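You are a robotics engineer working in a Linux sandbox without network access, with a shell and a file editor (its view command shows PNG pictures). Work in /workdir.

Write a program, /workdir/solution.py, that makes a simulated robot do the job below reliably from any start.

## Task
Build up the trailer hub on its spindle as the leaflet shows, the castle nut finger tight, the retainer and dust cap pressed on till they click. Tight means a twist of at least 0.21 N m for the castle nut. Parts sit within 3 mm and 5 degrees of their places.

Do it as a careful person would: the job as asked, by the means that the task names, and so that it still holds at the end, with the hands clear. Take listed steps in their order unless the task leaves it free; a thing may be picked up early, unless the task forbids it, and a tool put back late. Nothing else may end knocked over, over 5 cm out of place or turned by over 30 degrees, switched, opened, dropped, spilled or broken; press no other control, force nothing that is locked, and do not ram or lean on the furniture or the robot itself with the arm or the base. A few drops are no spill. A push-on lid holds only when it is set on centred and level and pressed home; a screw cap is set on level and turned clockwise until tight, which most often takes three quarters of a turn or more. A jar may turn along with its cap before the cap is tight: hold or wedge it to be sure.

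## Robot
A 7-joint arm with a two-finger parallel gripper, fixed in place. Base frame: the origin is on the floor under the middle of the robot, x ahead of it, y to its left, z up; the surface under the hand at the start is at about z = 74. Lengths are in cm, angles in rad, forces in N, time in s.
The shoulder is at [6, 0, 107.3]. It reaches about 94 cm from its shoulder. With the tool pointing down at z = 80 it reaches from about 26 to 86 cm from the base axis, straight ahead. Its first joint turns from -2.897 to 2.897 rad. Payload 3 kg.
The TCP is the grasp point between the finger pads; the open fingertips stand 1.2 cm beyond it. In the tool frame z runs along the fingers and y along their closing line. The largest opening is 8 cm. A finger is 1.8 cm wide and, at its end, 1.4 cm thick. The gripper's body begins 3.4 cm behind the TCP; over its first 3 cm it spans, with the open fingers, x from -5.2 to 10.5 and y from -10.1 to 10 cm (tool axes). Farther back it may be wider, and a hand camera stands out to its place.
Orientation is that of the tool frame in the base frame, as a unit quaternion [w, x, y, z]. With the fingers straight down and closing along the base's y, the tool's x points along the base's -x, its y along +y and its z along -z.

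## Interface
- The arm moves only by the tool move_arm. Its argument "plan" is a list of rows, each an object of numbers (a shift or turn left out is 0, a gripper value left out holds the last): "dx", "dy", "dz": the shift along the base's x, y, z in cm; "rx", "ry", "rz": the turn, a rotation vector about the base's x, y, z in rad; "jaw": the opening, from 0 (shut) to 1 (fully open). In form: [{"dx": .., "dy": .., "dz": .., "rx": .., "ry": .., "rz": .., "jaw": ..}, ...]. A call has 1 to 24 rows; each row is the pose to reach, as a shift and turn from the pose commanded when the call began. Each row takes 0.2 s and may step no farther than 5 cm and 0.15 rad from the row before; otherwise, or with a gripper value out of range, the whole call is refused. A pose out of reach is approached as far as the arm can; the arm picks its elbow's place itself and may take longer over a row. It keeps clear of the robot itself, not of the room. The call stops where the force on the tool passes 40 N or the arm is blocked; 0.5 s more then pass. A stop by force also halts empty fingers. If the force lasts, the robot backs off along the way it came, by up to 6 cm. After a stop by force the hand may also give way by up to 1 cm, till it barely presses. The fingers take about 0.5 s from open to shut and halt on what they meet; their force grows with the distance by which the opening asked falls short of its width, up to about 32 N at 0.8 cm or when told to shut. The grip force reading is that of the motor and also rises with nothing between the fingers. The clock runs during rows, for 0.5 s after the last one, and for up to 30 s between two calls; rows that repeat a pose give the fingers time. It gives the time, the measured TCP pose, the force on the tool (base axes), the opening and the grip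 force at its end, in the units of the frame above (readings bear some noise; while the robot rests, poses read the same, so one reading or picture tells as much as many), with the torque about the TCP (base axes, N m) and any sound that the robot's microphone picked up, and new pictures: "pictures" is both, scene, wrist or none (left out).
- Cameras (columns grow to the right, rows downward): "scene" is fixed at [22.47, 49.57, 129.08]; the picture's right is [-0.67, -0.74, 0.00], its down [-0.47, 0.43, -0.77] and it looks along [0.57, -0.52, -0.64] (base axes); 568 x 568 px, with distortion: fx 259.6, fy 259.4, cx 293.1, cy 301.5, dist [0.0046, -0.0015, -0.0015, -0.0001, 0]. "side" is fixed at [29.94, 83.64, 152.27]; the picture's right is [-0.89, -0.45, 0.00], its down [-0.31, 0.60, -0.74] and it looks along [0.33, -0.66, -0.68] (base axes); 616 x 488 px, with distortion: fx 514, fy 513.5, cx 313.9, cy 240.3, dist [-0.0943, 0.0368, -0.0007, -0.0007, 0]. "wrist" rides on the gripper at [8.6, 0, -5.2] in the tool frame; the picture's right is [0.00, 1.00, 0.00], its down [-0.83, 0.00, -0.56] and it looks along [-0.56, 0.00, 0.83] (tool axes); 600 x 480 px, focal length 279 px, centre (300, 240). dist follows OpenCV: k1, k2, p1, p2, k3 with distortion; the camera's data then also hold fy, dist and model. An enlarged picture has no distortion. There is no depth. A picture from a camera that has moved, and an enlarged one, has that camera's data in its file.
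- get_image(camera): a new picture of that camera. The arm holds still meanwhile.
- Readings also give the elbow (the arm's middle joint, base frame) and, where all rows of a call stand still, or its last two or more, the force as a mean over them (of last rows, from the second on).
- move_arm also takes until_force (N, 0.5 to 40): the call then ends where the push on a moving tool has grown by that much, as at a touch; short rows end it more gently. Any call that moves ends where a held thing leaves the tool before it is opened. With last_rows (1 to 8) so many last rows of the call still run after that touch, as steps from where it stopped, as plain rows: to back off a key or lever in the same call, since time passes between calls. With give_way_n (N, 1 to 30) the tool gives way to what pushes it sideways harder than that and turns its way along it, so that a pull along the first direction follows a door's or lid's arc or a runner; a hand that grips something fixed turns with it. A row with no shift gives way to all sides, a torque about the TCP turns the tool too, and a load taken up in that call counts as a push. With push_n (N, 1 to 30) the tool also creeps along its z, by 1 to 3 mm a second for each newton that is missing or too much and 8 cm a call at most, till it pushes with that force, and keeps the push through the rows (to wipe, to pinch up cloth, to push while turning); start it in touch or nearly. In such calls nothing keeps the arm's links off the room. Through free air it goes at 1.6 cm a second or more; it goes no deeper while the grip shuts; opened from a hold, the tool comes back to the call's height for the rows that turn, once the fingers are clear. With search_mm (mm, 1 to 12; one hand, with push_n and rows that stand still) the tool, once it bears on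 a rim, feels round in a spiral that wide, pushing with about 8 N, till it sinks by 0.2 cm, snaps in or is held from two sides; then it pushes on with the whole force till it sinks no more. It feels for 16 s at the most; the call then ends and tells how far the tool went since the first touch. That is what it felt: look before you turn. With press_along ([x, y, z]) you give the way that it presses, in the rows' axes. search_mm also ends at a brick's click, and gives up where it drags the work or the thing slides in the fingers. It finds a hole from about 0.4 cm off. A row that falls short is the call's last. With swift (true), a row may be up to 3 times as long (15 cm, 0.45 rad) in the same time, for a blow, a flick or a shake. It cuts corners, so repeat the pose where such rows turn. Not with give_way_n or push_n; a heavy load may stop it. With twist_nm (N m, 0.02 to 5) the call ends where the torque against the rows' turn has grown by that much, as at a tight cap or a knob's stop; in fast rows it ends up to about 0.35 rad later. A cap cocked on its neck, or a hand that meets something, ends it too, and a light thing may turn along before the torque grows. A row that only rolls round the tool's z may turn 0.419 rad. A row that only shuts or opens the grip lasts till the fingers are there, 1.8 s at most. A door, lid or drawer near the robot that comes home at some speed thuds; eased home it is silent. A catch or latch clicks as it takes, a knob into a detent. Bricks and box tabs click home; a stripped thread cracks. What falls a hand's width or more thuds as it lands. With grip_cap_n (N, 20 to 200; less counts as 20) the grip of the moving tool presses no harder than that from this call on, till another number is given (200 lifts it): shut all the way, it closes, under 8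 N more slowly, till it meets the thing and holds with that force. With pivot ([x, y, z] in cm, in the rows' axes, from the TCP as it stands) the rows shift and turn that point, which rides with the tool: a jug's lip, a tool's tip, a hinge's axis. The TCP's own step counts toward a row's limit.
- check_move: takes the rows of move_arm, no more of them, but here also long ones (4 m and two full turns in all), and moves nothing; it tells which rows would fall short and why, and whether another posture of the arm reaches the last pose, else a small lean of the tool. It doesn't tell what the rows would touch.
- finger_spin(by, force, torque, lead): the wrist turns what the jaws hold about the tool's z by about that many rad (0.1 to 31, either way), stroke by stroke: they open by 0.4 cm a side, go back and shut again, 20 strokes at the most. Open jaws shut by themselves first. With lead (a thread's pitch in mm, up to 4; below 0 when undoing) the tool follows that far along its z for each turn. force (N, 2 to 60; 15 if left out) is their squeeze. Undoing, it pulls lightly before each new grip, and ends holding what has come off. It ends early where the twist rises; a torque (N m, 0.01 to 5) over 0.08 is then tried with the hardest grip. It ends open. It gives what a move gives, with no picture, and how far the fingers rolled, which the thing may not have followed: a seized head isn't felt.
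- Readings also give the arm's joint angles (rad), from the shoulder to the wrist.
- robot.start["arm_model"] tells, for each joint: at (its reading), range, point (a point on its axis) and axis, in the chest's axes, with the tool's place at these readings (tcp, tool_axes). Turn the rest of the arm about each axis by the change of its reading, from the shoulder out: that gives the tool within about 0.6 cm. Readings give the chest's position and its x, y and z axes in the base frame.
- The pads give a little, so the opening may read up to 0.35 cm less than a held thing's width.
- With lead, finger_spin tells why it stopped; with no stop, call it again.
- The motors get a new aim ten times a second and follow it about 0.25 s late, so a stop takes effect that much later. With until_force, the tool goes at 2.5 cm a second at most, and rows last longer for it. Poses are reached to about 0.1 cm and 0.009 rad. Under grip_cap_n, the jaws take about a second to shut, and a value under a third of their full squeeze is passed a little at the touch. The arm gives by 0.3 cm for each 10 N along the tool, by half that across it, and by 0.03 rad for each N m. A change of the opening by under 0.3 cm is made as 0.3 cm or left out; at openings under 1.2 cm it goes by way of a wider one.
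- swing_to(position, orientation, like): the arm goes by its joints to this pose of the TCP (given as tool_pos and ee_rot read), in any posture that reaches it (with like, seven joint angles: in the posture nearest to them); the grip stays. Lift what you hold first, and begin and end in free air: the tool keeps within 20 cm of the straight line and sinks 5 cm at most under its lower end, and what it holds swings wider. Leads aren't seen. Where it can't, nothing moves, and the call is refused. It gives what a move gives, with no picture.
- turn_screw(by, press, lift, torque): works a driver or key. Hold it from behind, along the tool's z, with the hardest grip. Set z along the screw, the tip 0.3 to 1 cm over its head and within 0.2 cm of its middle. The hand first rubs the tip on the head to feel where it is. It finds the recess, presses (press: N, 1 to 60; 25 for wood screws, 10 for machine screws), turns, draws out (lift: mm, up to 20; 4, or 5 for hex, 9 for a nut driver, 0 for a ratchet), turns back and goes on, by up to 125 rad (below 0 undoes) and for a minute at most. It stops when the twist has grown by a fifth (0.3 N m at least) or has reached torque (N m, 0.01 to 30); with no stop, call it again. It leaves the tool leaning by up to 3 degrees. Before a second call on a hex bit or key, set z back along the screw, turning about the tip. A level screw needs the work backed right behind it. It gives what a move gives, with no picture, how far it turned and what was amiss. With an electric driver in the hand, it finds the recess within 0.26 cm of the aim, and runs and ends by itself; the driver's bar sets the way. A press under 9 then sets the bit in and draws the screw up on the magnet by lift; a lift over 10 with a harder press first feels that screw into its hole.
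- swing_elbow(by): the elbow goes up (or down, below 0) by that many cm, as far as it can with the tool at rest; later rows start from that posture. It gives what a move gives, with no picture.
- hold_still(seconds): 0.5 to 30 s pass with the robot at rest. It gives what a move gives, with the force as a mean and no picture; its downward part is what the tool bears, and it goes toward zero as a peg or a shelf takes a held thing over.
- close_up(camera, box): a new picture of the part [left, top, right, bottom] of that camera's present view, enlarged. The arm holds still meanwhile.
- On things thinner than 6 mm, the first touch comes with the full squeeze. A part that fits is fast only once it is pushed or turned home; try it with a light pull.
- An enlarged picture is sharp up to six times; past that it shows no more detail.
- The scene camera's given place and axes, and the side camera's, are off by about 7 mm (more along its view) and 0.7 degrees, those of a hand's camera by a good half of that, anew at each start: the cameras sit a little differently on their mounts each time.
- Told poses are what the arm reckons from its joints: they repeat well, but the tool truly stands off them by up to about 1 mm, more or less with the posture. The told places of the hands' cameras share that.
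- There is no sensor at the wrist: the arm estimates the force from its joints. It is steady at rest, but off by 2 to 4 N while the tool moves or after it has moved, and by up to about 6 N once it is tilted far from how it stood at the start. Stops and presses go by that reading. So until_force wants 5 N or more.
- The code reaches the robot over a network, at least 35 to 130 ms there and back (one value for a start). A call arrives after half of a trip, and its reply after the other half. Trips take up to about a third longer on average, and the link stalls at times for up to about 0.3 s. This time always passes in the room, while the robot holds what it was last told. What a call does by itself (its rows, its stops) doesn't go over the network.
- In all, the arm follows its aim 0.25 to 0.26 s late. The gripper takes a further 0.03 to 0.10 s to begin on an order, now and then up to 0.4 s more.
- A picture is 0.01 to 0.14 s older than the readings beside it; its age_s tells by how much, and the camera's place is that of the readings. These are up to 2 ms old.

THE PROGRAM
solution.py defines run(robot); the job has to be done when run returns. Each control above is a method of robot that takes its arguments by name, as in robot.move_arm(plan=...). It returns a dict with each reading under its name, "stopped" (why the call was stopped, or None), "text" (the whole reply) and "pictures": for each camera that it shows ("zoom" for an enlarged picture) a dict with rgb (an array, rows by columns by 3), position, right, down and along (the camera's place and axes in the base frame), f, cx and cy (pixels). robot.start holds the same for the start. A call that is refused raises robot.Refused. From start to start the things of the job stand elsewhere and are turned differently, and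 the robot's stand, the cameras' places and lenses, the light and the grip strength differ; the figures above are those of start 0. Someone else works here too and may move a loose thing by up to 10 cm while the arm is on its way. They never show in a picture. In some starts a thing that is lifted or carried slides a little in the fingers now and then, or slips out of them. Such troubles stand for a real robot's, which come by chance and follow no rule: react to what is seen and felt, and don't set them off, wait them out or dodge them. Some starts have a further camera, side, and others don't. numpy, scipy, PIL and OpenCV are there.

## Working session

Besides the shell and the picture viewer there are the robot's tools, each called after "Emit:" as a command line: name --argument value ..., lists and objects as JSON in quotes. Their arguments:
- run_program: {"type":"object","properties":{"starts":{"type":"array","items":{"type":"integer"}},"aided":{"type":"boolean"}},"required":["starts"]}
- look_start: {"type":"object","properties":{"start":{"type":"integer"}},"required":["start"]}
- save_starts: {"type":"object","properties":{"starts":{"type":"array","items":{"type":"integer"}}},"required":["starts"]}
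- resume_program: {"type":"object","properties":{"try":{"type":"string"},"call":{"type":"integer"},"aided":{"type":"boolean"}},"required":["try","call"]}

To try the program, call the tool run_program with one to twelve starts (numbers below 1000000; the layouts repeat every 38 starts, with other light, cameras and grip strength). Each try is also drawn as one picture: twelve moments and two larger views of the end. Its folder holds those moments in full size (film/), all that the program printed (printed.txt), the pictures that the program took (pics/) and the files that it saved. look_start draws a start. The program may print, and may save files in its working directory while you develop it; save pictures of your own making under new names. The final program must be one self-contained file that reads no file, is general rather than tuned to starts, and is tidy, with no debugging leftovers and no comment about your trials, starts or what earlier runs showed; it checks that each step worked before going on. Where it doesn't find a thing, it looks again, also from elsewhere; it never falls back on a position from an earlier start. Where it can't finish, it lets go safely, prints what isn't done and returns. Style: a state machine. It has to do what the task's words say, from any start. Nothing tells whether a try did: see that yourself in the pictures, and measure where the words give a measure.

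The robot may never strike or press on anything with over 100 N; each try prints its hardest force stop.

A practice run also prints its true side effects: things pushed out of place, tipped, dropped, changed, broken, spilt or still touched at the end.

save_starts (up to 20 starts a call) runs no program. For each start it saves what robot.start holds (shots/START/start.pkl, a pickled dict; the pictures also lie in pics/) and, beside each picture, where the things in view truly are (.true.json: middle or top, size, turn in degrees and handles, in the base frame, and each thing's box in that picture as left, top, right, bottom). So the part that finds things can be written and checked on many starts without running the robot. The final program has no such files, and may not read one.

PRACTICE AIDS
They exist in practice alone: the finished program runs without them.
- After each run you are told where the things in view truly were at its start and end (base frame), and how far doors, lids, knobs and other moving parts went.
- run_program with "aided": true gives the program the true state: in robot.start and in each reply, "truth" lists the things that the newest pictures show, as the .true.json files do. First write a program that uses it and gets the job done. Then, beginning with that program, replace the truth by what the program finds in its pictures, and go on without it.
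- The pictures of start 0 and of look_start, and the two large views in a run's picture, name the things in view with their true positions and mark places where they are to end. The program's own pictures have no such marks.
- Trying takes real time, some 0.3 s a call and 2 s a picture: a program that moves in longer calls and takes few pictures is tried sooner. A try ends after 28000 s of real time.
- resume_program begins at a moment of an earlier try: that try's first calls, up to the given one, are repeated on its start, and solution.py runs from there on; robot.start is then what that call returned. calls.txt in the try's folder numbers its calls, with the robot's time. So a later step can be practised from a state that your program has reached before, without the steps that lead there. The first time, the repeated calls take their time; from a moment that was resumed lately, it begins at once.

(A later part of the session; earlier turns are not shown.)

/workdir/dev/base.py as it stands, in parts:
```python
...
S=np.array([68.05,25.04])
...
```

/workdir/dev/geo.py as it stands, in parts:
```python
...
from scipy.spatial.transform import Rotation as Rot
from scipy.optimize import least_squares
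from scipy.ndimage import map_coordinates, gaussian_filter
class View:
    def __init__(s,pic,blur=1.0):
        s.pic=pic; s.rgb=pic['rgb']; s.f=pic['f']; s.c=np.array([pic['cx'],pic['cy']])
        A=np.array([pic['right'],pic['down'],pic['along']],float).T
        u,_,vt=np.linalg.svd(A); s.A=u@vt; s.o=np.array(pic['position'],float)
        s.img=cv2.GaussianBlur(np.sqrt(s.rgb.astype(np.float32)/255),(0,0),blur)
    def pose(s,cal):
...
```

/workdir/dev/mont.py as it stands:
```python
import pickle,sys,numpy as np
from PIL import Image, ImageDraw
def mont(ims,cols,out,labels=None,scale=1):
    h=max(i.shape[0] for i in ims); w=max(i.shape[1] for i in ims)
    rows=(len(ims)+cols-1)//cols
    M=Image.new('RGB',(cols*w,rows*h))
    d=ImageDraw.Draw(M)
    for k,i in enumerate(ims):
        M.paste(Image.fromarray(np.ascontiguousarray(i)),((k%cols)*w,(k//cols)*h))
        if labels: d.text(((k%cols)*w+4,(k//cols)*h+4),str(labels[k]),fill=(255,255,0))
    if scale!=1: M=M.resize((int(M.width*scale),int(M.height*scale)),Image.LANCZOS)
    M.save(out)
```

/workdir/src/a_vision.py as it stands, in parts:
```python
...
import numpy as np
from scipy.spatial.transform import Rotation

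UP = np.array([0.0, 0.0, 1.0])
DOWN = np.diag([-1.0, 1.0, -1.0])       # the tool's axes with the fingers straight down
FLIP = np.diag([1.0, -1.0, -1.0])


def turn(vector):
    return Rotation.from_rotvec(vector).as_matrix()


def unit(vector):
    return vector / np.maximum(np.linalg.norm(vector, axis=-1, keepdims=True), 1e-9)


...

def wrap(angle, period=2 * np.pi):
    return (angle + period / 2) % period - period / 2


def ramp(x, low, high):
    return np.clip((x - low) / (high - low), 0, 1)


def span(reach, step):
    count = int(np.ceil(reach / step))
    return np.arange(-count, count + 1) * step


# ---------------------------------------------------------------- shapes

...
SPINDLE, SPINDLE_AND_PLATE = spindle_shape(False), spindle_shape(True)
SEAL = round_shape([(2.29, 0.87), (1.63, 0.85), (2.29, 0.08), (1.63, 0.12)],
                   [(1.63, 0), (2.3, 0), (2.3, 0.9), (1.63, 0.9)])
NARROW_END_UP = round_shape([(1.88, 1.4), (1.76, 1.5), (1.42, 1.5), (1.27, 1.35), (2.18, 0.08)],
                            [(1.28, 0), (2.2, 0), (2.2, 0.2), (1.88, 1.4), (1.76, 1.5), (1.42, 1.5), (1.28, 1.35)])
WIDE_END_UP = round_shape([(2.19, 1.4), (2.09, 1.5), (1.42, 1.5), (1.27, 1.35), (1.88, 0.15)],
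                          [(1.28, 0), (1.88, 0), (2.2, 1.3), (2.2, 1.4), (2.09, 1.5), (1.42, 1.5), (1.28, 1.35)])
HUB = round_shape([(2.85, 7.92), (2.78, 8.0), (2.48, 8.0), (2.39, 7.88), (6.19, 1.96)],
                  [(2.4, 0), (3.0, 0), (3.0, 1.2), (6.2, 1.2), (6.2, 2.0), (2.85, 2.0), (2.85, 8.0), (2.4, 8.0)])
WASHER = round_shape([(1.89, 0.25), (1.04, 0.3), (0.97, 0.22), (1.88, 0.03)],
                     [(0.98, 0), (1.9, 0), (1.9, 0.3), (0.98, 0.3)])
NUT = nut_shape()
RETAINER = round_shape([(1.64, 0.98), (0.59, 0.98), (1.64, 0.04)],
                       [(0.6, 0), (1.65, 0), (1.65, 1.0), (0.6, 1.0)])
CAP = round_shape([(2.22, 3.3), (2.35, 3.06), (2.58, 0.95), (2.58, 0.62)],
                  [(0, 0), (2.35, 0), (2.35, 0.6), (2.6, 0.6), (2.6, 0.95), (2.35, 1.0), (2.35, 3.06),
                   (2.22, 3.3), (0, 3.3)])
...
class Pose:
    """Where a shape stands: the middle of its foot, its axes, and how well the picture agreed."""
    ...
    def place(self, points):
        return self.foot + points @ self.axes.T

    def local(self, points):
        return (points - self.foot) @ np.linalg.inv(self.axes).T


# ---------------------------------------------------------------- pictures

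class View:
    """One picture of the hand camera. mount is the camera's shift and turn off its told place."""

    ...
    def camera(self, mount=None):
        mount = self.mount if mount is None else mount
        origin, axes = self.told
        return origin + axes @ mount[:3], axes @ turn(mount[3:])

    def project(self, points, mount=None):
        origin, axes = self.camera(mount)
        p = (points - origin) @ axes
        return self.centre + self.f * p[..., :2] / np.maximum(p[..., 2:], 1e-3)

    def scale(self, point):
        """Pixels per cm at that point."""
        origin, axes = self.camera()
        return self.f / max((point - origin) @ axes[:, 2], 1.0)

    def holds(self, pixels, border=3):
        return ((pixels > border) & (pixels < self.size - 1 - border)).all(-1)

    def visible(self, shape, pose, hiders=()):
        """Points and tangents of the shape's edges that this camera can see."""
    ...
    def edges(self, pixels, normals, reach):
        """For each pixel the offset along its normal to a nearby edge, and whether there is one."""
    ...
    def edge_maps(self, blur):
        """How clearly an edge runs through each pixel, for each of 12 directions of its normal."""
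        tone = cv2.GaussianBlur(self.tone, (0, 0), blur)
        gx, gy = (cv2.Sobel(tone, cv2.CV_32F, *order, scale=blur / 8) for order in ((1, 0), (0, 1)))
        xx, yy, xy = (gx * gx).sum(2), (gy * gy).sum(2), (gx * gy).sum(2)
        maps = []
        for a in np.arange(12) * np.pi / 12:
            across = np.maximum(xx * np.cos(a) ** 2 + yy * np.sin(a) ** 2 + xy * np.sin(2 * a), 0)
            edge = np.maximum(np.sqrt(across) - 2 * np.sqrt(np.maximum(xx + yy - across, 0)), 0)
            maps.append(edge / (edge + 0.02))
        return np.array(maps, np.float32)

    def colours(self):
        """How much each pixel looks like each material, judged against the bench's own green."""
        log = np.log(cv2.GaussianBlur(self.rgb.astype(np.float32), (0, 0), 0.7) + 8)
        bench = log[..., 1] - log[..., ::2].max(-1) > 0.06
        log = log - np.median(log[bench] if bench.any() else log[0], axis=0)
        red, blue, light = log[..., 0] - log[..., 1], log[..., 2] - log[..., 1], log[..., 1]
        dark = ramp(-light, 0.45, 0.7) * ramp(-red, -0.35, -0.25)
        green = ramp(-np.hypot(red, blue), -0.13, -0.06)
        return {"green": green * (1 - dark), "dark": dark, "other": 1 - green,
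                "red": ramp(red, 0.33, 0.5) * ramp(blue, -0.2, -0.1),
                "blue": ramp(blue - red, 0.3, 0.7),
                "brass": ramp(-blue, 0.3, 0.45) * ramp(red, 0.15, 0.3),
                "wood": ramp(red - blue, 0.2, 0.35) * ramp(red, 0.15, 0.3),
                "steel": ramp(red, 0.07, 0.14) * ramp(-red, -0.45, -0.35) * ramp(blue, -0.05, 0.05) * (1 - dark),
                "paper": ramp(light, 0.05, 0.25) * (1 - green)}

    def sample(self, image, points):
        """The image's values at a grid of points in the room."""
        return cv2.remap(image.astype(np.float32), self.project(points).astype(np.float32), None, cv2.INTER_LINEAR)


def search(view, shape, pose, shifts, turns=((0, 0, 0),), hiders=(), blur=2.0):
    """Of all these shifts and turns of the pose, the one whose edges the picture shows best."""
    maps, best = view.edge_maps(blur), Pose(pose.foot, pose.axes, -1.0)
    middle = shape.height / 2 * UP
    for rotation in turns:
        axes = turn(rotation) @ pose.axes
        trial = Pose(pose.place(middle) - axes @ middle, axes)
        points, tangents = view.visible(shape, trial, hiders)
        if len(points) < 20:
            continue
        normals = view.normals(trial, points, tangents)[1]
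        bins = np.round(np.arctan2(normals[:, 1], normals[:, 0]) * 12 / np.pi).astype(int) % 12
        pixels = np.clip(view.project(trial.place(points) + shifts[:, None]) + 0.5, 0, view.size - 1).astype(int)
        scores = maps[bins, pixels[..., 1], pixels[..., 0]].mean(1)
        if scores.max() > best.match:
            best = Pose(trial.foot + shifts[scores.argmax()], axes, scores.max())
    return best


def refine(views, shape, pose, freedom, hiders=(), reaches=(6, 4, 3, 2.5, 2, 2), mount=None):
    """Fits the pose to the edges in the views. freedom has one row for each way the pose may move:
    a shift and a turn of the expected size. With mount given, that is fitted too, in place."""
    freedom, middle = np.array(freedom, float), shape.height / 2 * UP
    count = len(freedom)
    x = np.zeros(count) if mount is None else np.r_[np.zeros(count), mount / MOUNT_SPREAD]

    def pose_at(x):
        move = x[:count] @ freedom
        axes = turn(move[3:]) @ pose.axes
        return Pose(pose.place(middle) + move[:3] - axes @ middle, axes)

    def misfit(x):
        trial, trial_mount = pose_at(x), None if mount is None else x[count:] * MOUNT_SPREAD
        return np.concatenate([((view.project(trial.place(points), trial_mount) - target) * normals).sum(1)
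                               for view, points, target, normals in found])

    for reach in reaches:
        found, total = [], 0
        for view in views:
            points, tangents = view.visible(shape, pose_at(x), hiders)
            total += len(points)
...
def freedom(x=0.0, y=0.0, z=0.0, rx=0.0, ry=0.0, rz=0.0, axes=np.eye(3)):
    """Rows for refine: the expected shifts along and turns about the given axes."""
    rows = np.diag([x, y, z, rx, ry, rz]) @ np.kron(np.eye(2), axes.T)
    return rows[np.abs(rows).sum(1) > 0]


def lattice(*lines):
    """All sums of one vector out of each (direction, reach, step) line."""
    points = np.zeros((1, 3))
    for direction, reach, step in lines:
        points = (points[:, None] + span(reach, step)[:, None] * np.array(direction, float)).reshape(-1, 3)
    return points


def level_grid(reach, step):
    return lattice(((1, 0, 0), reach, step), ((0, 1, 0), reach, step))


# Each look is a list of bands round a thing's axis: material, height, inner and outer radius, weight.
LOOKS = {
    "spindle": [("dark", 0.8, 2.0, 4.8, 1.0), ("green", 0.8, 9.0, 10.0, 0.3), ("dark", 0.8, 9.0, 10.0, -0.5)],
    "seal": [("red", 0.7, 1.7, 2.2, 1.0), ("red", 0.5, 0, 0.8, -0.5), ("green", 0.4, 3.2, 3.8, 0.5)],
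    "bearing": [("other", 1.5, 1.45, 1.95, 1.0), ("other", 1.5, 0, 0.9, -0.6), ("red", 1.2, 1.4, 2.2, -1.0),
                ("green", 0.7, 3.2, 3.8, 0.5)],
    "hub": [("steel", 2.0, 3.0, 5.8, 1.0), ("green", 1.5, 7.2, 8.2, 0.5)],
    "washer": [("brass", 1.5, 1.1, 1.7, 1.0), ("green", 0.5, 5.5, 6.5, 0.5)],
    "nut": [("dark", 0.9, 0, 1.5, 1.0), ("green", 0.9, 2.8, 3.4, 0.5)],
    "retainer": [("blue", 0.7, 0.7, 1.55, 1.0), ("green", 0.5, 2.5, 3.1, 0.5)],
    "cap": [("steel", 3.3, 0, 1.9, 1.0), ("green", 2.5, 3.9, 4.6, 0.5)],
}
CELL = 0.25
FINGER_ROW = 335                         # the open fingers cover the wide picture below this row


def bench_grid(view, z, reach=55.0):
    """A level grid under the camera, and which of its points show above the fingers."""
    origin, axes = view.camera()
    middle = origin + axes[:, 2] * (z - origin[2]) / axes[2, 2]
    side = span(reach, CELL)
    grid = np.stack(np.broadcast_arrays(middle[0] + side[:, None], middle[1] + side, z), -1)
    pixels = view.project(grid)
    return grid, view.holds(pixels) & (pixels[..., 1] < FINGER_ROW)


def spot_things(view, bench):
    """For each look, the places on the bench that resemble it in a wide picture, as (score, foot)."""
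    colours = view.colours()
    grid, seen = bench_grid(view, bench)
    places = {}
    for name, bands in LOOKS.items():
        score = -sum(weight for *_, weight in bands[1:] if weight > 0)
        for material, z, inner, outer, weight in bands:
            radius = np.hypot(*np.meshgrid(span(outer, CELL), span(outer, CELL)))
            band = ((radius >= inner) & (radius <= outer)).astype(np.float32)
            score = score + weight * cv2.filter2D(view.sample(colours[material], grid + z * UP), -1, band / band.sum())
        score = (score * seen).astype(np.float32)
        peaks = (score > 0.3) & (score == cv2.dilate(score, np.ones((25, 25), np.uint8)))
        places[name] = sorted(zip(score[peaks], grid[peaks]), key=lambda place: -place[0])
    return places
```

```bash
cd /workdir && python - <<'EOF'
import re
s=open('src/a_vision.py').read()
i=s.index("# Each look is a list of bands")
s=s[:i]+'''# Each look is a list of bands round a thing's axis: material, height, inner and outer radius,
# and the shares of that material between which the band goes from unlike to like the thing.
LOOKS = {
    "spindle": [("dark", 0.8, 2.0, 4.8, 0.2, 0.8), ("green", 0.8, 9.0, 10.0, 0.3, 0.8)],
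    "seal": [("red", 0.7, 1.7, 2.2, 0.1, 0.9), ("red", 0.5, 0, 0.8, 1.0, 0.0), ("green", 0.4, 3.2, 3.8, 0.0, 0.9)],
    "bearing": [("other", 1.5, 1.45, 1.95, 0.4, 1.0), ("other", 1.5, 0, 0.9, 1.3, 0.2),
                ("red", 1.2, 1.4, 2.2, 0.6, 0.1), ("green", 0.7, 3.2, 3.8, 0.3, 0.95)],
    "hub": [("steel", 2.0, 3.0, 5.8, 0.2, 0.9), ("green", 1.5, 7.2, 8.2, 0.2, 0.8)],
    "washer": [("brass", 1.5, 1.1, 1.7, 0.1, 1.0), ("green", 0.5, 5.5, 6.5, 0.1, 0.8)],
    "nut": [("dark", 0.9, 0, 1.5, 0.2, 0.95), ("green", 0.9, 2.8, 3.4, 0.3, 0.95)],
    "retainer": [("blue", 0.7, 0.7, 1.55, 0.1, 0.95), ("green", 0.5, 2.5, 3.1, 0.0, 0.9)],
    "cap": [("steel", 3.3, 0, 1.9, 0.4, 1.0), ("green", 2.5, 3.9, 4.6, 0.3, 0.95)],
}
CELL = 0.25
FINGER_ROW = 335                         # the open fingers cover the wide picture below this row


class BenchMap:
    """A wide picture laid out on a level grid at the bench's height."""

    def __init__(self, view, bench):
        origin, axes = view.camera()
        middle, side = origin + axes[:, 2] * (bench - origin[2]) / axes[2, 2], span(55.0, CELL)
        self.grid = np.stack(np.broadcast_arrays(middle[0] + side[:, None], middle[1] + side, bench), -1)
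        pixels = view.project(self.grid)
        self.seen = view.holds(pixels) & (pixels[..., 1] < FINGER_ROW)
        self.view, self.colours = view, view.colours()

    def share(self, material, z, inner, outer):
        """For each cell, the share of that material in a band round it."""
        radius = np.hypot(*np.meshgrid(span(outer, CELL), span(outer, CELL)))
        band = ((radius >= inner) & (radius <= outer)).astype(np.float32)
        return cv2.filter2D(self.view.sample(self.colours[material], self.grid + z * UP), -1, band / band.sum())

    def places(self, look, allowed=True, count=3):
        """The places that resemble the look most, as (score, foot)."""
        score = np.prod([ramp(self.share(*band[:4]), *band[4:]) for band in LOOKS[look]], axis=0)
        score = cv2.GaussianBlur(score * (self.seen & allowed), (0, 0), 1.5)
        found = []
        while len(found) < count and score.max() > 0.15:
            foot = self.grid.reshape(-1, 3)[score.argmax()]
            found.append((score.max(), foot))
            score[level_distance(self.grid, foot) < 4] = 0
        return found
'''
s=s.replace('''def wrap(angle''','''def level_distance(a, b):
    return np.linalg.norm((a - b)[..., :2], axis=-1)


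def wrap(angle''')
open('src/a_vision.py','w').write(s)
EOF
cat > dev/t_spot.py <<'EOF'
import sys,json,pickle,time; sys.path.insert(0,'src')
from a_vision import *
np.set_printoptions(precision=1,suppress=True,linewidth=170)
N={'grease seal':'seal','taper bearing':'bearing','wheel hub':'hub','spindle washer':'washer','castle nut':'nut','nut retainer':'retainer','dust cap':'cap'}
LAY={}
for s in range(20):
    st=pickle.load(open(f'shots/{s}/start.pkl','rb')); v=View(st['pictures']['wrist'],np.zeros(6))
    T={};full={}
    for c in st['pictures']:
        for t in json.load(open(f'shots/{s}/pics/000_{c}.true.json'))['things']:
            if t['name'] in N:
                T[tuple(t['centre'])]=N[t['name']]
                n=N[t['name']]
                if n=='bearing': n='inner' if t['tilt']<90 else 'outer'
                elif t['tilt']>2: print('TILT',s,n,t['tilt'])
                full[n]=(np.r_[t['centre'][:2],t['foot_top_z'][0]],np.radians(t['yaw']))
    t0=time.time(); B=BenchMap(v,74.0); P={n:B.places(n) for n in LOOKS}
    o=[]
    for n,pl in P.items():
        for sc,f in pl:
            d,c=min((np.hypot(*(f[:2]-c[:2])),c) for c in T)
            o.append(f"{n[:2]}{sc*100:.0f}"+("" if d<2.5 and T[c]==n else f"[!{T[c][:2] if d<4 else ''}]"))
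    miss=[T[c] for c in T if not any(np.hypot(*(f[:2]-c[:2]))<2.5 for sc,f in P[T[c]]) and v.project(np.array(c))[1]<325]
    sp=search(v,SPINDLE_AND_PLATE,Pose(P['spindle'][0][1]),level_grid(3,0.25),[(0,0,a) for a in np.arange(0,np.pi,0.06)],blur=1.2)
    sp=refine([v],SPINDLE_AND_PLATE,sp,freedom(1,1,0.1,0,0,0.1),reaches=(3,2,2))
    yaw=wrap(sp.yaw,np.pi); S=Pose(sp.foot,turn(yaw*UP))
    loc=S.local(B.grid); paper=v.sample(B.colours['other'],B.grid)
    edge=[]
    for y0 in range(-24,25,12):
        e=next((x for x in np.arange(12,45,0.5) if paper[(abs(loc[...,1]-y0)<4)&(loc[...,0]>x)&(loc[...,0]<x+3)].mean()>0.9),0); edge.append(e)
    LAY[s]=dict(spindle=S,parts=full)
    print(s,' '.join(o),'MISS',miss,'| m',round(sp.match,2),'yaw',round(yaw,2),np.array(edge),len(full))
pickle.dump(LAY,open('dev/layouts.pkl','wb'))
for n in ['seal','inner','hub','outer','washer','nut','retainer','cap']:
    L=np.array([l['spindle'].local(l['parts'][n][0]) for l in LAY.values() if n in l['parts']])
    r=np.array([np.hypot(l['parts'][n][0][0]-6,l['parts'][n][0][1]) for l in LAY.values() if n in l['parts']])
    print(n,len(L),'fwd',L[:,0].min().round(),L[:,0].max().round(),'lat',L[:,1].min().round(),L[:,1].max().round(),'dmin',np.hypot(*L[:,:2].T).min().round(1),'r',r.min().round(),np.sort(r)[-4:])
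print('washer yaw rel. radial',[int(np.degrees(wrap(l['parts']['washer'][1]-np.arctan2(l['parts']['washer'][0][1],l['parts']['washer'][0][0]-6),np.pi))) for l in LAY.values()])
EOF
python dev/t_spot.py 2>&1 | cut -c1-260
```

```text
/workdir/dev/t_spot.py:30: RuntimeWarning: Mean of empty slice.
  e=next((x for x in np.arange(12,45,0.5) if paper[(abs(loc[...,1]-y0)<4)&(loc[...,0]>x)&(loc[...,0]<x+3)].mean()>0.9),0); edge.append(e)
numpy/_core/_methods.py:144: RuntimeWarning: invalid value encountered in divide
  ret = ret.dtype.type(ret / rcount)
0 sp100[!] sp60[!] sp57[!] se79 be76 be67 be18[!re] hu56 hu28[!] hu28 wa60 nu94 nu41[!be] nu32[!] re90 ca46 ca28[!] ca28[!be] MISS [] | m 0.78 yaw 0.0 [ 0.  23.5 12.  23.5 17.5] 8
1 sp100[!] sp74[!] sp74[!] se75 be70 be35 be20[!re] hu56 hu30[!hu] hu27[!] wa66 nu91 nu46[!be] nu43[!be] re87 ca97 ca38[!] ca29[!be] MISS [] | m 0.91 yaw 0.0 [43.5 23.  12.5 21.5 12. ] 8
2 sp100[!] sp91[!] sp68[!] se81 be67 be53 be22[!re] hu93 hu37[!] hu34[!hu] wa60 nu44[!be] nu43[!] nu34[!be] re73 ca95 ca57[!] ca30[!] MISS [] | m 0.85 yaw 0.01 [ 0.  22.  22.  22.  13.5] 8
3 sp100[!] sp100[!] sp77[!] se74 be72 be71 be20[!re] hu99 hu70[!] hu53[!] nu42[!be] nu41[!] nu40[!be] re92 ca79 ca64[!] ca48[!] MISS [] | m 0.92 yaw 0.79 [30. 23. 23. 23. 44.] 8
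4 sp100[!] sp86[!] sp84[!] se78 be69 be64 be20[!re] hu96 hu38[!] hu38[!hu] wa65 nu94 nu46[!] nu43[!be] re77 ca93 ca45[!] ca31[!] MISS [] | m 0.82 yaw 0.0 [12.5 19.  17.  15.5 26.5] 8
5 sp100[!] sp99[!] sp71[!] se81 be73 be44 be22[!re] hu80 hu49[!] hu49[!] wa63 nu93 nu39[!be] nu33[!] re85 ca98 ca59[!] ca42[!] MISS [] | m 0.89 yaw 0.0 [23.5 23.  22.  27.5 15.5] 8
6 sp100[!] sp93[!] sp65[!] se79 be67 be56 hu82 hu33[!] hu30[!] wa41 nu51[!be] nu42[!] nu34[!be] re35 ca59[!] ca31[!be] ca28[!] MISS ['nut', 'cap'] | m 0.83 yaw -0.0 [20.  20.5 12.  12.  43. ] 8
7 sp100[!] sp87[!] sp63[!] be63 be20[!re] be15[!nu] hu93 hu39[!] hu36[!] wa60 nu82 nu42[!] nu42[!] re90 ca28[!] ca24[!] ca22[!] MISS [] | m 0.82 yaw -0.01 [12.  20.  20.  19.5  0. ] 8
8 sp100[!] sp84[!] sp83[!] se81 be54 be53 be21[!re] hu100 hu53[!] hu36[!] wa55 nu90 nu42[!] nu35[!be] re86 ca93 ca59[!] ca44[!] MISS [] | m 0.88 yaw 0.01 [19.  19.5 19.  25.5 38.5] 8
9 sp100[!] sp87[!] sp81[!] se41 be76 be64 be18[!ca] hu98 hu49[!] hu36[!] wa70 nu95 nu51[!be] nu42[!] re85 ca94 ca46[!se] ca42[!] MISS [] | m 0.94 yaw -0.0 [43.  23.  21.5 22.  14.5] 8
10 sp100[!] sp89[!] sp65[!] se77 be59 be29[!ca] be18[!re] hu100 hu65[!] hu41[!hu] wa64 nu38[!] nu33[!] nu33[!] re92 ca71 ca44[!] ca30[!] MISS [] | m 0.85 yaw -0.01 [13.  17.  17.5 17.5  0. ] 8
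11 sp100[!] sp93[!] sp80[!] se82 be76 be62 be20[!re] hu88 hu37[!] hu32[!] wa73 nu94 nu54[!be] nu43[!] re57 ca96 ca56[!re] ca29[!] MISS [] | m 0.93 yaw -0.0 [32.  23.  23.  22.5 15.5] 8
12 sp100[!] sp77[!] sp72[!] se81 be80 be61 be17[!ca] hu93 hu55[!] hu43[!hu] wa60 nu86 nu43[!] nu39[!be] re62 ca96 ca47[!] ca44[!re] MISS [] | m 0.82 yaw 0.0 [44.  43.5 20.  20.5 20.5] 8
13 sp100[!] sp91[!] sp89[!] se77 be68 be45 be20[!re] hu61 hu29[!] hu29[!hu] wa57 nu92 nu43[!] nu41[!be] re84 ca89 ca52[!] ca48[!] MISS [] | m 0.91 yaw -0.0 [42.5 21.5 21.5 20.  12. ] 8
14 sp100[!] sp91[!] sp72[!] se78 be80 be47 be26[!ca] hu91 hu39[!] hu36[!] wa65 nu91 nu50[!be] nu39[!] re91 ca98 ca55[!] ca45[!] MISS [] | m 0.87 yaw 0.01 [44.5 22.5 23.  23.5 12. ] 8
15 sp74[!] sp56[!] sp54[!] be67 be50 be20[!re] hu73 hu53[!] hu40[!] wa68 nu93 nu40[!] nu35[!be] re91 ca99 ca44[!] ca36[!] MISS ['seal'] | m 0.72 yaw -0.03 [44.5 20.5 19.  17.5 22.5] 8
16 sp100[!] sp92[!] sp79[!] se54 be71 be66 be21[!re] hu75 hu34[!] hu31[!hu] wa63 nu92 nu48[!be] nu40[!] re81 ca91 ca45[!] ca30[!] MISS [] | m 0.79 yaw -0.01 [37.  24.  24.  24.5 12. ] 8
17 sp26[!] sp25[!] sp18[!] be74 be17[!ca] hu42 hu42[!] hu28[!] wa62 nu25[!be] nu25[!] nu25[!] re85 ca91 ca49[!] ca35[!be] MISS ['seal', 'bearing', 'nut'] | m 0.36 yaw -0.57 [12. 12. 12. 12. 12.] 8
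18 sp100[!] sp88[!] sp82[!] se83 be76 be61 be22[!re] hu56 hu32[!] hu32[!] wa67 nu92 nu43[!be] nu38[!be] re84 ca88 ca65[!] ca41[!] MISS [] | m 0.83 yaw 0.0 [21.  21.5 21.5 30.5 44.5] 8
19 sp100[!] sp90[!] sp83[!] se80 be70 be68 be19[!ca] hu97 hu43[!] hu39[!] wa67 nu83 nu44[!be] nu42[!be] ca79 ca61[!] ca31[!] MISS ['retainer'] | m 0.85 yaw -0.01 [23.  22.  22.  21.5 43. ] 8
seal 20 fwd -84.0 12.0 lat -10.0 39.0 dmin 10.6 r 45.0 [75.1 76.8 79.7 87.4]
inner 20 fwd -66.0 17.0 lat -4.0 62.0 dmin 13.7 r 43.0 [83.  83.9 86.3 88. ]
hub 20 fwd -57.0 14.0 lat -5.0 45.0 dmin 9.6 r 52.0 [82.4 83.4 84.7 86. ]
outer 20 fwd -66.0 7.0 lat -20.0 17.0 dmin 13.3 r 40.0 [62.8 65.3 66.6 70.7]
washer 20 fwd -44.0 7.0 lat -33.0 16.0 dmin 17.5 r 43.0 [64.9 66.4 67.1 76.6]
nut 20 fwd -74.0 17.0 lat -39.0 29.0 dmin 11.2 r 40.0 [78.5 81.3 83.6 87.9]
retainer 20 fwd -60.0 17.0 lat -38.0 4.0 dmin 10.2 r 39.0 [75.9 78.1 78.6 79.2]
cap 20 fwd -53.0 13.0 lat -35.0 30.0 dmin 12.6 r 32.0 [69.7 70.3 73.  80.9]
washer yaw rel. radial [65, -62, 64, 85, -67, 80, -72, -80, -36, 68, -73, -81, 85, -72, -70, -64, 74, -78, -64, -61]
```

```bash
cd /workdir && python -c "
import sys,pickle; sys.path.insert(0,'dev')
from mont import *
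ims=[]
for s in (15,17,10,12):
    st=pickle.load(open(f'shots/{s}/start.pkl','rb'))
    ims+= [st['pictures']['wrist']['rgb'][::-1,::-1], st['pictures']['side']['rgb']]
mont(ims,4,'/tmp/m1.png',[15,15,17,17,10,10,12,12],scale=0.7)
"
```

```text
(no output)
```

View /tmp/m1.png

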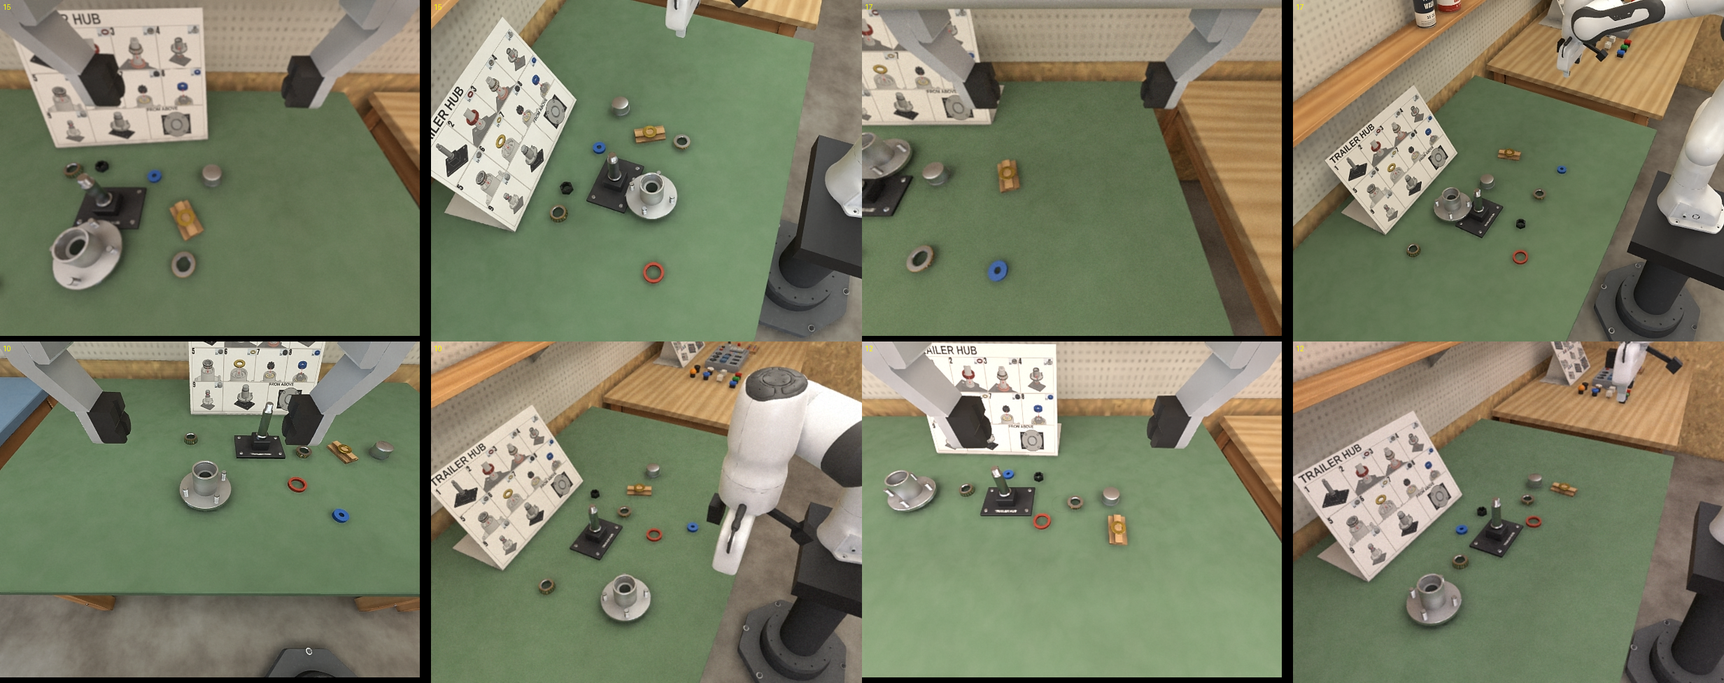

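```bash
cd /workdir && python - <<'EOF'
s=open('src/a_vision.py').read()
s=s.replace('''from scipy.spatial.transform import Rotation

UP = np.array([0.0, 0.0, 1.0])
DOWN = np.diag([-1.0, 1.0, -1.0])       # the tool's axes with the fingers straight down
FLIP = np.diag([1.0, -1.0, -1.0])
''','''from scipy.optimize import least_squares
from scipy.spatial.transform import Rotation

BENCH = 74.0
SHOULDER = np.array([6.0, 0.0, 107.3])
ALONG, ACROSS, UP = np.eye(3)
DOWN = np.diag([-1.0, 1.0, -1.0])        # the tool's axes with the fingers straight down
''')
s=s.replace('''def level_distance(a, b):''','''def at_height(point, z):
    return np.r_[point[:2], z]


def lean_of(axis):
    """The rotation vector that tips the vertical onto this axis."""
    side = np.cross(UP, axis)
    return unit(side) * np.arctan2(np.linalg.norm(side), axis[2])


def level_distance(a, b):''')
# lattice helpers move up to the geometry helpers
i=s.index("def lattice("); j=s.index("# Each look is a list")
lat=s[i:j]; s=s[:i]+s[j:]
lat=lat.replace("((1, 0, 0), reach, step), ((0, 1, 0), reach, step)","(ALONG, reach, step), (ACROSS, reach, step)").replace("np.array(direction, float)","direction")
s=s.replace("# ---------------------------------------------------------------- shapes",lat+"# ---------------------------------------------------------------- shapes")
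i=s.index("def search("); j=s.index("# Each look is a list")
s=s[:i]+'''def search(view, shape, pose, shifts, turns=((0, 0, 0),), hiders=(), blur=2.0):
    """Of all these shifts and turns of the pose, the one whose edges the picture shows best."""
    maps, best = view.edge_maps(blur), Pose(pose.foot, pose.axes)
    for rotation in turns:
        trial = pose.moved(np.r_[0, 0, 0, rotation], shape.height / 2)
        points, tangents = view.visible(shape, trial, hiders)
        if len(points) < 20:
            continue
        normals = view.normals(trial, points, tangents)[1]
        bins = np.round(np.arctan2(normals[:, 1], normals[:, 0]) * 12 / np.pi).astype(int) % 12
        pixels = np.clip(view.project(trial.place(points) + shifts[:, None]) + 0.5, 0, view.size - 1).astype(int)
        scores = maps[bins, pixels[..., 1], pixels[..., 0]].mean(1)
        if scores.max() > best.match:
            best = Pose(trial.foot + shifts[scores.argmax()], trial.axes, scores.max())
    return best


def refine(view, shape, pose, ways, hiders=(), reaches=(6, 4, 3, 2.5, 2, 2)):
    """Fits the pose to the edges in the view. ways has a row for each way in which it may move."""
    x = np.zeros(len(ways))

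    def pose_at(x):
        return pose.moved(x @ ways, shape.height / 2)

    def misfit(x):
        return ((view.project(pose_at(x).place(points[found])) - targets[found]) * normals[found]).sum(1)

    for reach in reaches:
        points, tangents = view.visible(shape, pose_at(x), hiders)
        if len(points) < 20:
            return Pose(pose.foot, pose.axes)
        pixels, normals = view.normals(pose_at(x), points, tangents)
        offsets, found = view.edges(pixels, normals, reach)
        targets = pixels + offsets[:, None] * normals
        for _ in range(3):
            error = misfit(x)
            slopes = np.array([misfit(x + 1e-3 * step) - error for step in np.eye(len(x))]).T / 1e-3
            weighted = slopes.T * (0.5 / (1 + (error / (0.35 * reach)) ** 2))
            x = x - np.linalg.solve(weighted @ slopes + np.eye(len(x)), weighted @ error + x)
    result = pose_at(x)
    result.match = (np.abs(misfit(x)) < 1.2).sum() / max(len(points), 40)
    return result


def freedom(x=0.0, y=0.0, z=0.0, rx=0.0, ry=0.0, rz=0.0, axes=np.eye(3)):
    """Ways for refine: shifts along and turns about the given axes, each of the size to be expected."""
    rows = np.diag([x, y, z, rx, ry, rz]) @ np.kron(np.eye(2), axes.T)
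    return rows[np.abs(rows).sum(1) > 0]


'''+s[j:]
s=s.replace('''        return (points - self.foot) @ np.linalg.inv(self.axes).T
''','''        return (points - self.foot) @ np.linalg.inv(self.axes).T

    def moved(self, move, height):
        """Shifted by move[:3], and turned by move[3:] about the point at that height on its axis."""
        axes = turn(move[3:]) @ self.axes
        return Pose(self.place(height * UP) + move[:3] - height * axes[:, 2], axes)
''')
s=s.replace('''[("dark", 0.8, 2.0, 4.8, 0.2, 0.8), ("green", 0.8, 9.0, 10.0, 0.3, 0.8)]''','''[("dark", 0.8, 2.0, 5.2, 0.2, 1.0), ("green", 0.8, 8.5, 9.5, 0.1, 1.0)]''')
s=s.replace("score[level_distance(self.grid, foot) < 4] = 0","score[level_distance(self.grid, foot) < LOOKS[look][-1][3]] = 0")
s=s.replace('''    def __init__(self, view, bench):
        origin, axes = view.camera()
        middle, side = origin + axes[:, 2] * (bench - origin[2]) / axes[2, 2], span(55.0, CELL)
        self.grid = np.stack(np.broadcast_arrays(middle[0] + side[:, None], middle[1] + side, bench), -1)''','''    def __init__(self, view):
        origin, axes = view.camera()
        middle, side = origin + axes[:, 2] * (BENCH - origin[2]) / axes[2, 2], span(55.0, CELL)
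        self.grid = np.stack(np.broadcast_arrays(middle[0] + side[:, None], middle[1] + side, BENCH), -1)''')
s=s.replace(''',
                "paper": ramp(light, 0.05, 0.25) * (1 - green)}''','}')
open('src/a_vision.py','w').write(s)
EOF
cat > src/b_arm.py <<'EOF'


# ---------------------------------------------------------------- arm and camera

ROLL_MIDDLE, ROLL_REACH = 0.78, 2.6      # the yaws that the wrist allows, counted from the arm's bearing
TIP = 1.2                                # the fingertips stand this far beyond the TCP


class Interrupted(Exception):
    """A move through free air didn't get to its end."""


def bearing(point):
    return np.arctan2(point[..., 1], point[..., 0] - SHOULDER[0])


def tool_axes(yaw, tilt=0.0):
    """The fingers point down; a tilt above 0 lowers the camera's side of the hand."""
    return turn(yaw * UP) @ turn(-tilt * ACROSS) @ DOWN


def attitude(position, axes):
    """The tool's lean about x and y and its yaw, the yaw counted the way the wrist gets there."""
    lean = lean_of(-axes[:, 2])
    across = turn(-lean) @ axes[:, 1]
    middle = bearing(position) + ROLL_MIDDLE
    return lean + UP * (middle + wrap(np.arctan2(-across[0], across[1]) - middle))


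class Arm:
    """Moves the tool to poses in the base frame and keeps the newest readings."""

    def __init__(self, robot):
        self.robot = robot
        self.read(robot.start)

    def read(self, reply):
        self.position, self.opening = np.array(reply["tool_pos"], float), reply["opening"]
        self.axes = Rotation.from_quat(np.roll(reply["ee_rot"], -1)).as_matrix()
        return reply

    @property
    def pose(self):
        return Pose(self.position, self.axes)

    def rows(self, plan, **options):
        return self.read(self.robot.move_arm(plan=plan, **options))

    def jaws(self, opening):
        self.rows([{"jaw": float(np.clip(opening / 8, 0, 1))}])

    def move(self, position, axes=None, step=4.5, settle=0, **options):
        """Goes straight to the pose. Tells what stopped it on the way, or None."""
        goal = np.r_[position, attitude(position, self.axes if axes is None else axes)]
        for _ in range(12):
            here = np.r_[self.position, attitude(self.position, self.axes)]
            way = goal - here
            count = int(max(np.linalg.norm(way[:3]) / step, (np.linalg.norm(way[3:5]) + abs(way[5])) / 0.14)) + 1
            plan = []
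            for share in np.arange(1, min(count, 20) + 1) / count:
                tilt_x, tilt_y, yaw = here[3:] + share * way[3:]
                rotation = Rotation.from_matrix(turn([tilt_x, tilt_y, 0]) @ tool_axes(yaw) @ self.axes.T)
                row = np.r_[share * way[:3], rotation.as_rotvec()]
                plan.append(dict(zip(("dx", "dy", "dz", "rx", "ry", "rz"), map(float, row))))
            stopped = self.rows(plan + plan[-1:] * (settle if count <= 20 else 0), **options)["stopped"]
            if stopped or count <= 20:
                return stopped
        return "the arm doesn't get on"

    def go(self, position, axes=None, **options):
        stopped = self.move(position, axes, **options)
        if stopped or np.linalg.norm(self.position - position) > 1.0:
            raise Interrupted(stopped or "the pose is out of reach")

    def rise(self, height):
        if self.position[2] < height - 0.5:
            self.go(at_height(self.position, height), step=3.0)

    def travel(self, position, axes, height):
        """Goes to the pose, crossing the bench no lower than that height."""
        self.rise(height)
        if position[2] < height - 0.5:
            self.go(at_height(position, height), axes)
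        self.go(position, axes, settle=2)

    def feel_down(self, position, axes=None, force=6.0, step=0.25):
        """Goes down slowly till it touches something. Tells how far above the goal it ended."""
        self.move(position, axes, step, until_force=force)
        return self.position[2] - position[2]


class Eye:
    """The hand camera."""

    def __init__(self, arm):
        self.arm, self.mount = arm, np.zeros(6)
        self.first_pose, self.first = arm.pose, self.wide()

    def wide(self):
        return View(self.arm.robot.get_image(camera="wrist")["pictures"]["wrist"], self.mount)

    def close(self, shape, pose, margin):
        """An enlarged picture of the shape and that many cm round it."""
        points = self.first_pose.place(self.arm.pose.local(pose.place(shape.points)))
        pixels, size = self.first.project(points), self.first.size
        extent = np.ptp(pixels, axis=0) + 2 * margin * self.first.scale(points.mean(0))
        box = np.round(size * np.clip((extent / size).max(), 1 / 6, 0.9) / 20) * 20
        box = np.round(size * box[0] / size[0])
        corner = np.clip(np.round((pixels.min(0) + pixels.max(0) - box) / 2), 0, size - box)
        reply = self.arm.robot.close_up(camera="wrist", box=[int(v) for v in (*corner, *(corner + box))])
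        return View(reply["pictures"]["zoom"], self.mount)

    def calibrate(self, sightings):
        """Sets the camera's mount so that all sightings, each (view, points, pixels), show one spindle,
        and gives that spindle."""
        def spindle_at(x):
            return Pose(at_height(x[6:8], BENCH), turn(x[8] * UP))

        def misfit(x):
            errors = [(view.project(spindle_at(x).place(points), x[:6]) - pixels).ravel() / np.sqrt(len(points))
                      for view, _, points, pixels in sightings]
            return np.concatenate([*errors, x[:3] / 0.4, x[3:6] / 0.007])

        last = sightings[-1][1]
        x = least_squares(misfit, np.r_[self.mount, last.foot[:2], last.yaw], x_scale="jac").x
        self.mount[:] = x[:6]
        return spindle_at(x)
EOF
cat > src/c_plan.py <<'EOF'


# ---------------------------------------------------------------- the parts and the room for the hand

@dataclass(eq=False)
class Part:
    name: str
    look: str
    shape: Shape
    width: float                         # between the fingers
    grip: float                          # height of the TCP over its foot
    seat: float                          # height of its foot over the bench once it is fitted
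    fitting: str = "slip"                # "slip", "screw" or "press"
    squash: float = 0.0                  # a soft part is squeezed by just this much

    def columns(self, foot):
        """Upright cylinders (x, y, radius, top) that enclose the part."""
        sizes = [(self.shape.radius, self.shape.height)]
        if self.shape is HUB:
            sizes = [(6.2, 2.0), (5.4, 5.0), (2.85, 8.0)]
        elif self.shape is WASHER:
            sizes = [(4.6, 0.3)]
        return [(*foot[:2], radius, foot[2] + height) for radius, height in sizes]


PARTS = [Part("grease seal", "seal", SEAL, 4.6, 1.35, 3.8, squash=0.45),
         Part("inner bearing", "bearing", NARROW_END_UP, 4.4, 1.35, 4.7),
         Part("wheel hub", "hub", HUB, 5.7, 6.8, 4.35),
         Part("outer bearing", "bearing", WIDE_END_UP, 4.4, 1.8, 10.2),
         Part("spindle washer", "washer", WASHER, 3.8, 0.95, 11.7),
         Part("castle nut", "nut", NUT, 2.9, 1.8, 12.0, "screw"),
         Part("nut retainer", "retainer", RETAINER, 3.3, 1.35, 13.5, "press"),
         Part("dust cap", "cap", CAP, 4.7, 2.5, 11.75, "press")]
WHEEL_HUB = PARTS[2]
REST_HEIGHT = 1.6                        # of the wooden rail that the washer lies on
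ARM_LENGTH = 71.94                       # from the shoulder to the wrist, stretched
LEAFLET_SLOPE = np.radians(28)


def box_points(x, y, z, spacing=1.6):
    sides = [np.linspace(low, high, int(np.ceil((high - low) / spacing)) + 1) for low, high in (x, y, z)]
    return np.array(list(product(*sides)))


HAND_BODY = np.vstack([box_points((-5.2, 3.2), (-10.1, 10.1), (-3.4, -3.4)),
                       box_points((-5.2, 3.2), (-10.1, 10.1), (-11, -5.9), 2.9),
                       box_points((4.8, 11.5), (-3.5, 3.5), (-3.4, -3.4)),
                       box_points((6, 12), (-3.5, 3.5), (-11, -5.9), 3.0)])


def finger_points(opening):
    inner = opening / 2
    finger = np.vstack([box_points((-0.9, 0.9), (inner, inner + 1.5), (-1.0, TIP), 2.2),
                        box_points((-1.0, 1.0), (inner, inner + 3.2), (-2.2, -2.2), 2.0)])
    return np.vstack([finger, finger * [1, -1, 1]])


def wrist_of(positions, axes):
    """Where the wrist's middle is for each pose of the tool."""
    along = axes[:, :, 2]
    knuckle = positions - 20.7 * along
    out = knuckle - SHOULDER
    return knuckle - 8.8 * unit(out - (out * along).sum(1, keepdims=True) * along)


def within_reach(positions, axes):
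    roll = np.arctan2(-axes[:, 0, 1], axes[:, 1, 1]) - bearing(positions)
    stretch = np.linalg.norm(wrist_of(positions, axes) - SHOULDER, axis=1)
    return (np.abs(wrap(roll - ROLL_MIDDLE)) < ROLL_REACH) & (stretch < ARM_LENGTH - 0.2)


def room_for_hand(positions, axes, opening, columns, leaflet):
    """For each pose of the tool, the least distance of hand and forearm from the things on the bench."""
    tool_points = np.vstack([finger_points(opening), HAND_BODY, np.outer([-13, -18, -23], UP)])
    wrist = wrist_of(positions, axes)
    back = unit(SHOULDER - wrist)
    left = unit(np.cross(back, UP))
    forearm = [wrist + along * back + side * left for along in (0, 7, 14, 21) for side in (0, 7)]
    points = np.concatenate([positions[:, None] + np.einsum("nij,kj->nki", axes, tool_points),
                             np.stack(forearm, 1)], 1).astype(np.float32)
    radii = np.r_[np.zeros(len(tool_points) - 3), np.full(3, 5.0), np.full(len(forearm), 6.5)]
    ahead, aside, above = np.moveaxis(leaflet.local(points), -1, 0)
    gaps = np.maximum(above * np.sin(LEAFLET_SLOPE) - ahead * np.cos(LEAFLET_SLOPE), np.abs(aside) - 30)
    body = slice(len(finger_points(opening)), None)
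    gaps[:, body] = np.minimum(gaps[:, body], above[:, body] + 0.5)
    for x, y, radius, top in columns:
        out, over = np.hypot(points[..., 0] - x, points[..., 1] - y) - radius, points[..., 2] - top
        gaps = np.minimum(gaps, np.where((out > 0) & (over > 0), np.hypot(out, over), np.maximum(out, over)))
    return (gaps - radii).min(1)


@dataclass
class Grasp:
    yaw: float
    tilt: float
    shift: np.ndarray                    # of the TCP from the part's foot
    opening: float
    room: float

    @property
    def axes(self):
        return tool_axes(self.yaw, self.tilt)


def crowding(room):
    """What it costs to pass things this closely."""
    return 2 * np.maximum(2 - room, 0) + 12 * np.maximum(0.7 - room, 0)


def plan_grasp(part, pose, columns, leaflet):
    """The grasp that reaches the part with room to spare and the least tilt, or None."""
    on_rest = part.shape is WASHER and pose.foot[2] > BENCH + REST_HEIGHT - 0.4
    period = np.pi if on_rest else part.shape.period
    facing = pose.yaw + (np.pi / 2 if part.shape is NUT else 0) if period else bearing(pose.foot)
    yaws, tilts, shorts = np.array(list(product(facing + np.arange(24) * np.pi / 12,
                                                (0, 0.12, 0.22, 0.33, -0.12, -0.22, -0.33, -0.44, -0.55, -0.66, -0.75),
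                                                (0, 0.4, 0.8)))).T
    askew = np.abs(wrap(yaws - facing, period)) if period else 0 * yaws
    axes = np.array([tool_axes(yaw, tilt) for yaw, tilt in zip(yaws, tilts)])
    lowest = TIP * np.cos(tilts) + 0.9 * np.abs(np.sin(tilts)) + (0.05 if part.shape is WASHER else 0.15)
    ahead = np.c_[np.cos(yaws), np.sin(yaws), 0 * yaws]
    shifts = -(shorts * np.sign(tilts))[:, None] * ahead
    shifts[:, 2] = part.grip if on_rest else np.maximum(part.grip, lowest)
    able = within_reach(pose.foot + shifts, axes) & ((shorts == 0) | (tilts != 0)) & ((askew < 0.3) | (not on_rest))
    if not able.any():
        return None
    opening = min(part.width + 2.0, 8.0)
    room = np.full(len(yaws), -99.0)
    room[able] = room_for_hand(pose.foot + shifts[able], axes[able], opening, columns, leaflet)
    cost = (crowding(room) + 2 * (tilts != 0) + 4 * np.abs(tilts) + 3 * shorts + 5 * askew
            + 0.3 * np.abs(wrap(yaws - bearing(pose.foot))))
    best = cost.argmin()
    return Grasp(yaws[best], tilts[best], shifts[best], opening, room[best])
EOF
cat > dev/t_plan.py <<'EOF'
import sys,pickle,time,types
src=''.join(open(f'/workdir/src/{n}.py').read() for n in ('a_vision','b_arm','c_plan'))
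m=types.ModuleType('a_vision'); sys.modules['a_vision']=m; exec(src,m.__dict__); globals().update(m.__dict__)
LAY=pickle.load(open('/workdir/dev/layouts.pkl','rb'))
names=['seal','inner','hub','outer','washer','nut','retainer','cap']
EDGE={0:23.5,1:22,2:22,3:23,4:18,5:22.5,6:20,7:20,8:19,9:22.5,10:17.5,11:23,12:20.5,13:21.5,14:23,15:20,16:24,18:21.5,19:22}
for s,l in LAY.items():
    if s==17: continue
    S=l['spindle']; S.foot[2]=74
    leaf=Pose(S.place(EDGE[s]*ALONG),S.axes)
    base=[(*S.foot[:2],1.3,87.11),(*S.foot[:2],3.5,77.8)]+[(*S.place(np.array([x,y,0]))[:2],1.6,74.8) for x in (-3.6,-1.2,1.2,3.6) for y in (-5.6,-2.8,0,2.8,5.6) if abs(x)>3 or abs(y)>5]
    P={p:Pose(l['parts'][n][0],turn((l['parts'][n][1]+(np.pi/2 if n=='washer' else 0))*UP)) for p,n in zip(PARTS,names)}
    o=[];t0=time.time()
    for k,p in enumerate(PARTS):
        cols=base+[c for q in PARTS[k+1:] for c in q.columns(P[q].foot)]+[c for q in PARTS[:k] if q.shape is not WASHER for c in q.columns(S.foot+q.seat*UP)]
        g=plan_grasp(p,P[p],cols,leaf)
        if g is None: o.append(names[k]+' NONE')
        elif g.tilt or g.room<1.2: o.append(f"{names[k]} y{wrap(g.yaw-bearing(P[p].foot)):.1f} t{g.tilt:.2f} s{np.hypot(*g.shift[:2]):.1f} room{g.room:.1f}")
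    print(s,' | '.join(o),round(time.time()-t0,1))
EOF
python dev/t_plan.py 2>&1 | cut -c1-250
```

```text
0 nut y0.2 t0.12 s0.0 room2.1 | cap y-3.1 t-0.12 s0.0 room1.3 1.0
1  0.9
2 hub y0.0 t0.33 s0.0 room5.0 | nut y0.1 t0.22 s0.8 room0.6 1.0
3 nut y-3.0 t-0.55 s0.4 room-3.9 1.2
4 seal y-3.1 t-0.55 s0.0 room2.3 | nut y2.1 t0.22 s0.0 room1.5 1.1
5 inner y2.1 t-0.75 s0.8 room1.0 | retainer y-0.3 t0.00 s0.0 room1.1 1.1
6 retainer y0.5 t0.12 s0.4 room0.1 1.3
7 seal y0.0 t0.00 s0.0 room1.0 | hub y0.0 t0.12 s0.0 room9.3 0.9
8  0.9
9  0.9
10 inner y-3.1 t-0.44 s0.0 room1.9 0.9
11 inner y0.0 t0.22 s0.0 room2.8 | hub y0.0 t0.12 s0.0 room5.5 | retainer y2.6 t0.33 s0.4 room0.5 0.9
12 hub y0.0 t0.33 s0.0 room6.8 | nut y2.1 t0.00 s0.0 room1.0 | retainer y2.9 t0.00 s0.0 room-0.5 1.1
13 nut y1.7 t0.00 s0.0 room1.0 | retainer y0.3 t0.00 s0.0 room0.8 1.3
14 inner y-0.5 t0.00 s0.0 room0.7 | nut y-0.2 t0.33 s0.0 room1.8 | retainer y2.1 t0.00 s0.0 room1.0 1.4
15 nut y3.0 t-0.12 s0.0 room0.3 | retainer y2.1 t0.00 s0.0 room1.1 1.4
16 hub y0.0 t0.22 s0.0 room8.1 | retainer y2.6 t0.12 s0.8 room0.9 1.2
18 nut y1.2 t-0.66 s0.0 room1.5 | retainer y0.5 t0.00 s0.0 room0.9 1.0
19 nut y-1.2 t0.33 s0.0 room1.0 | cap y-3.1 t0.00 s0.0 room0.9 0.9
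```

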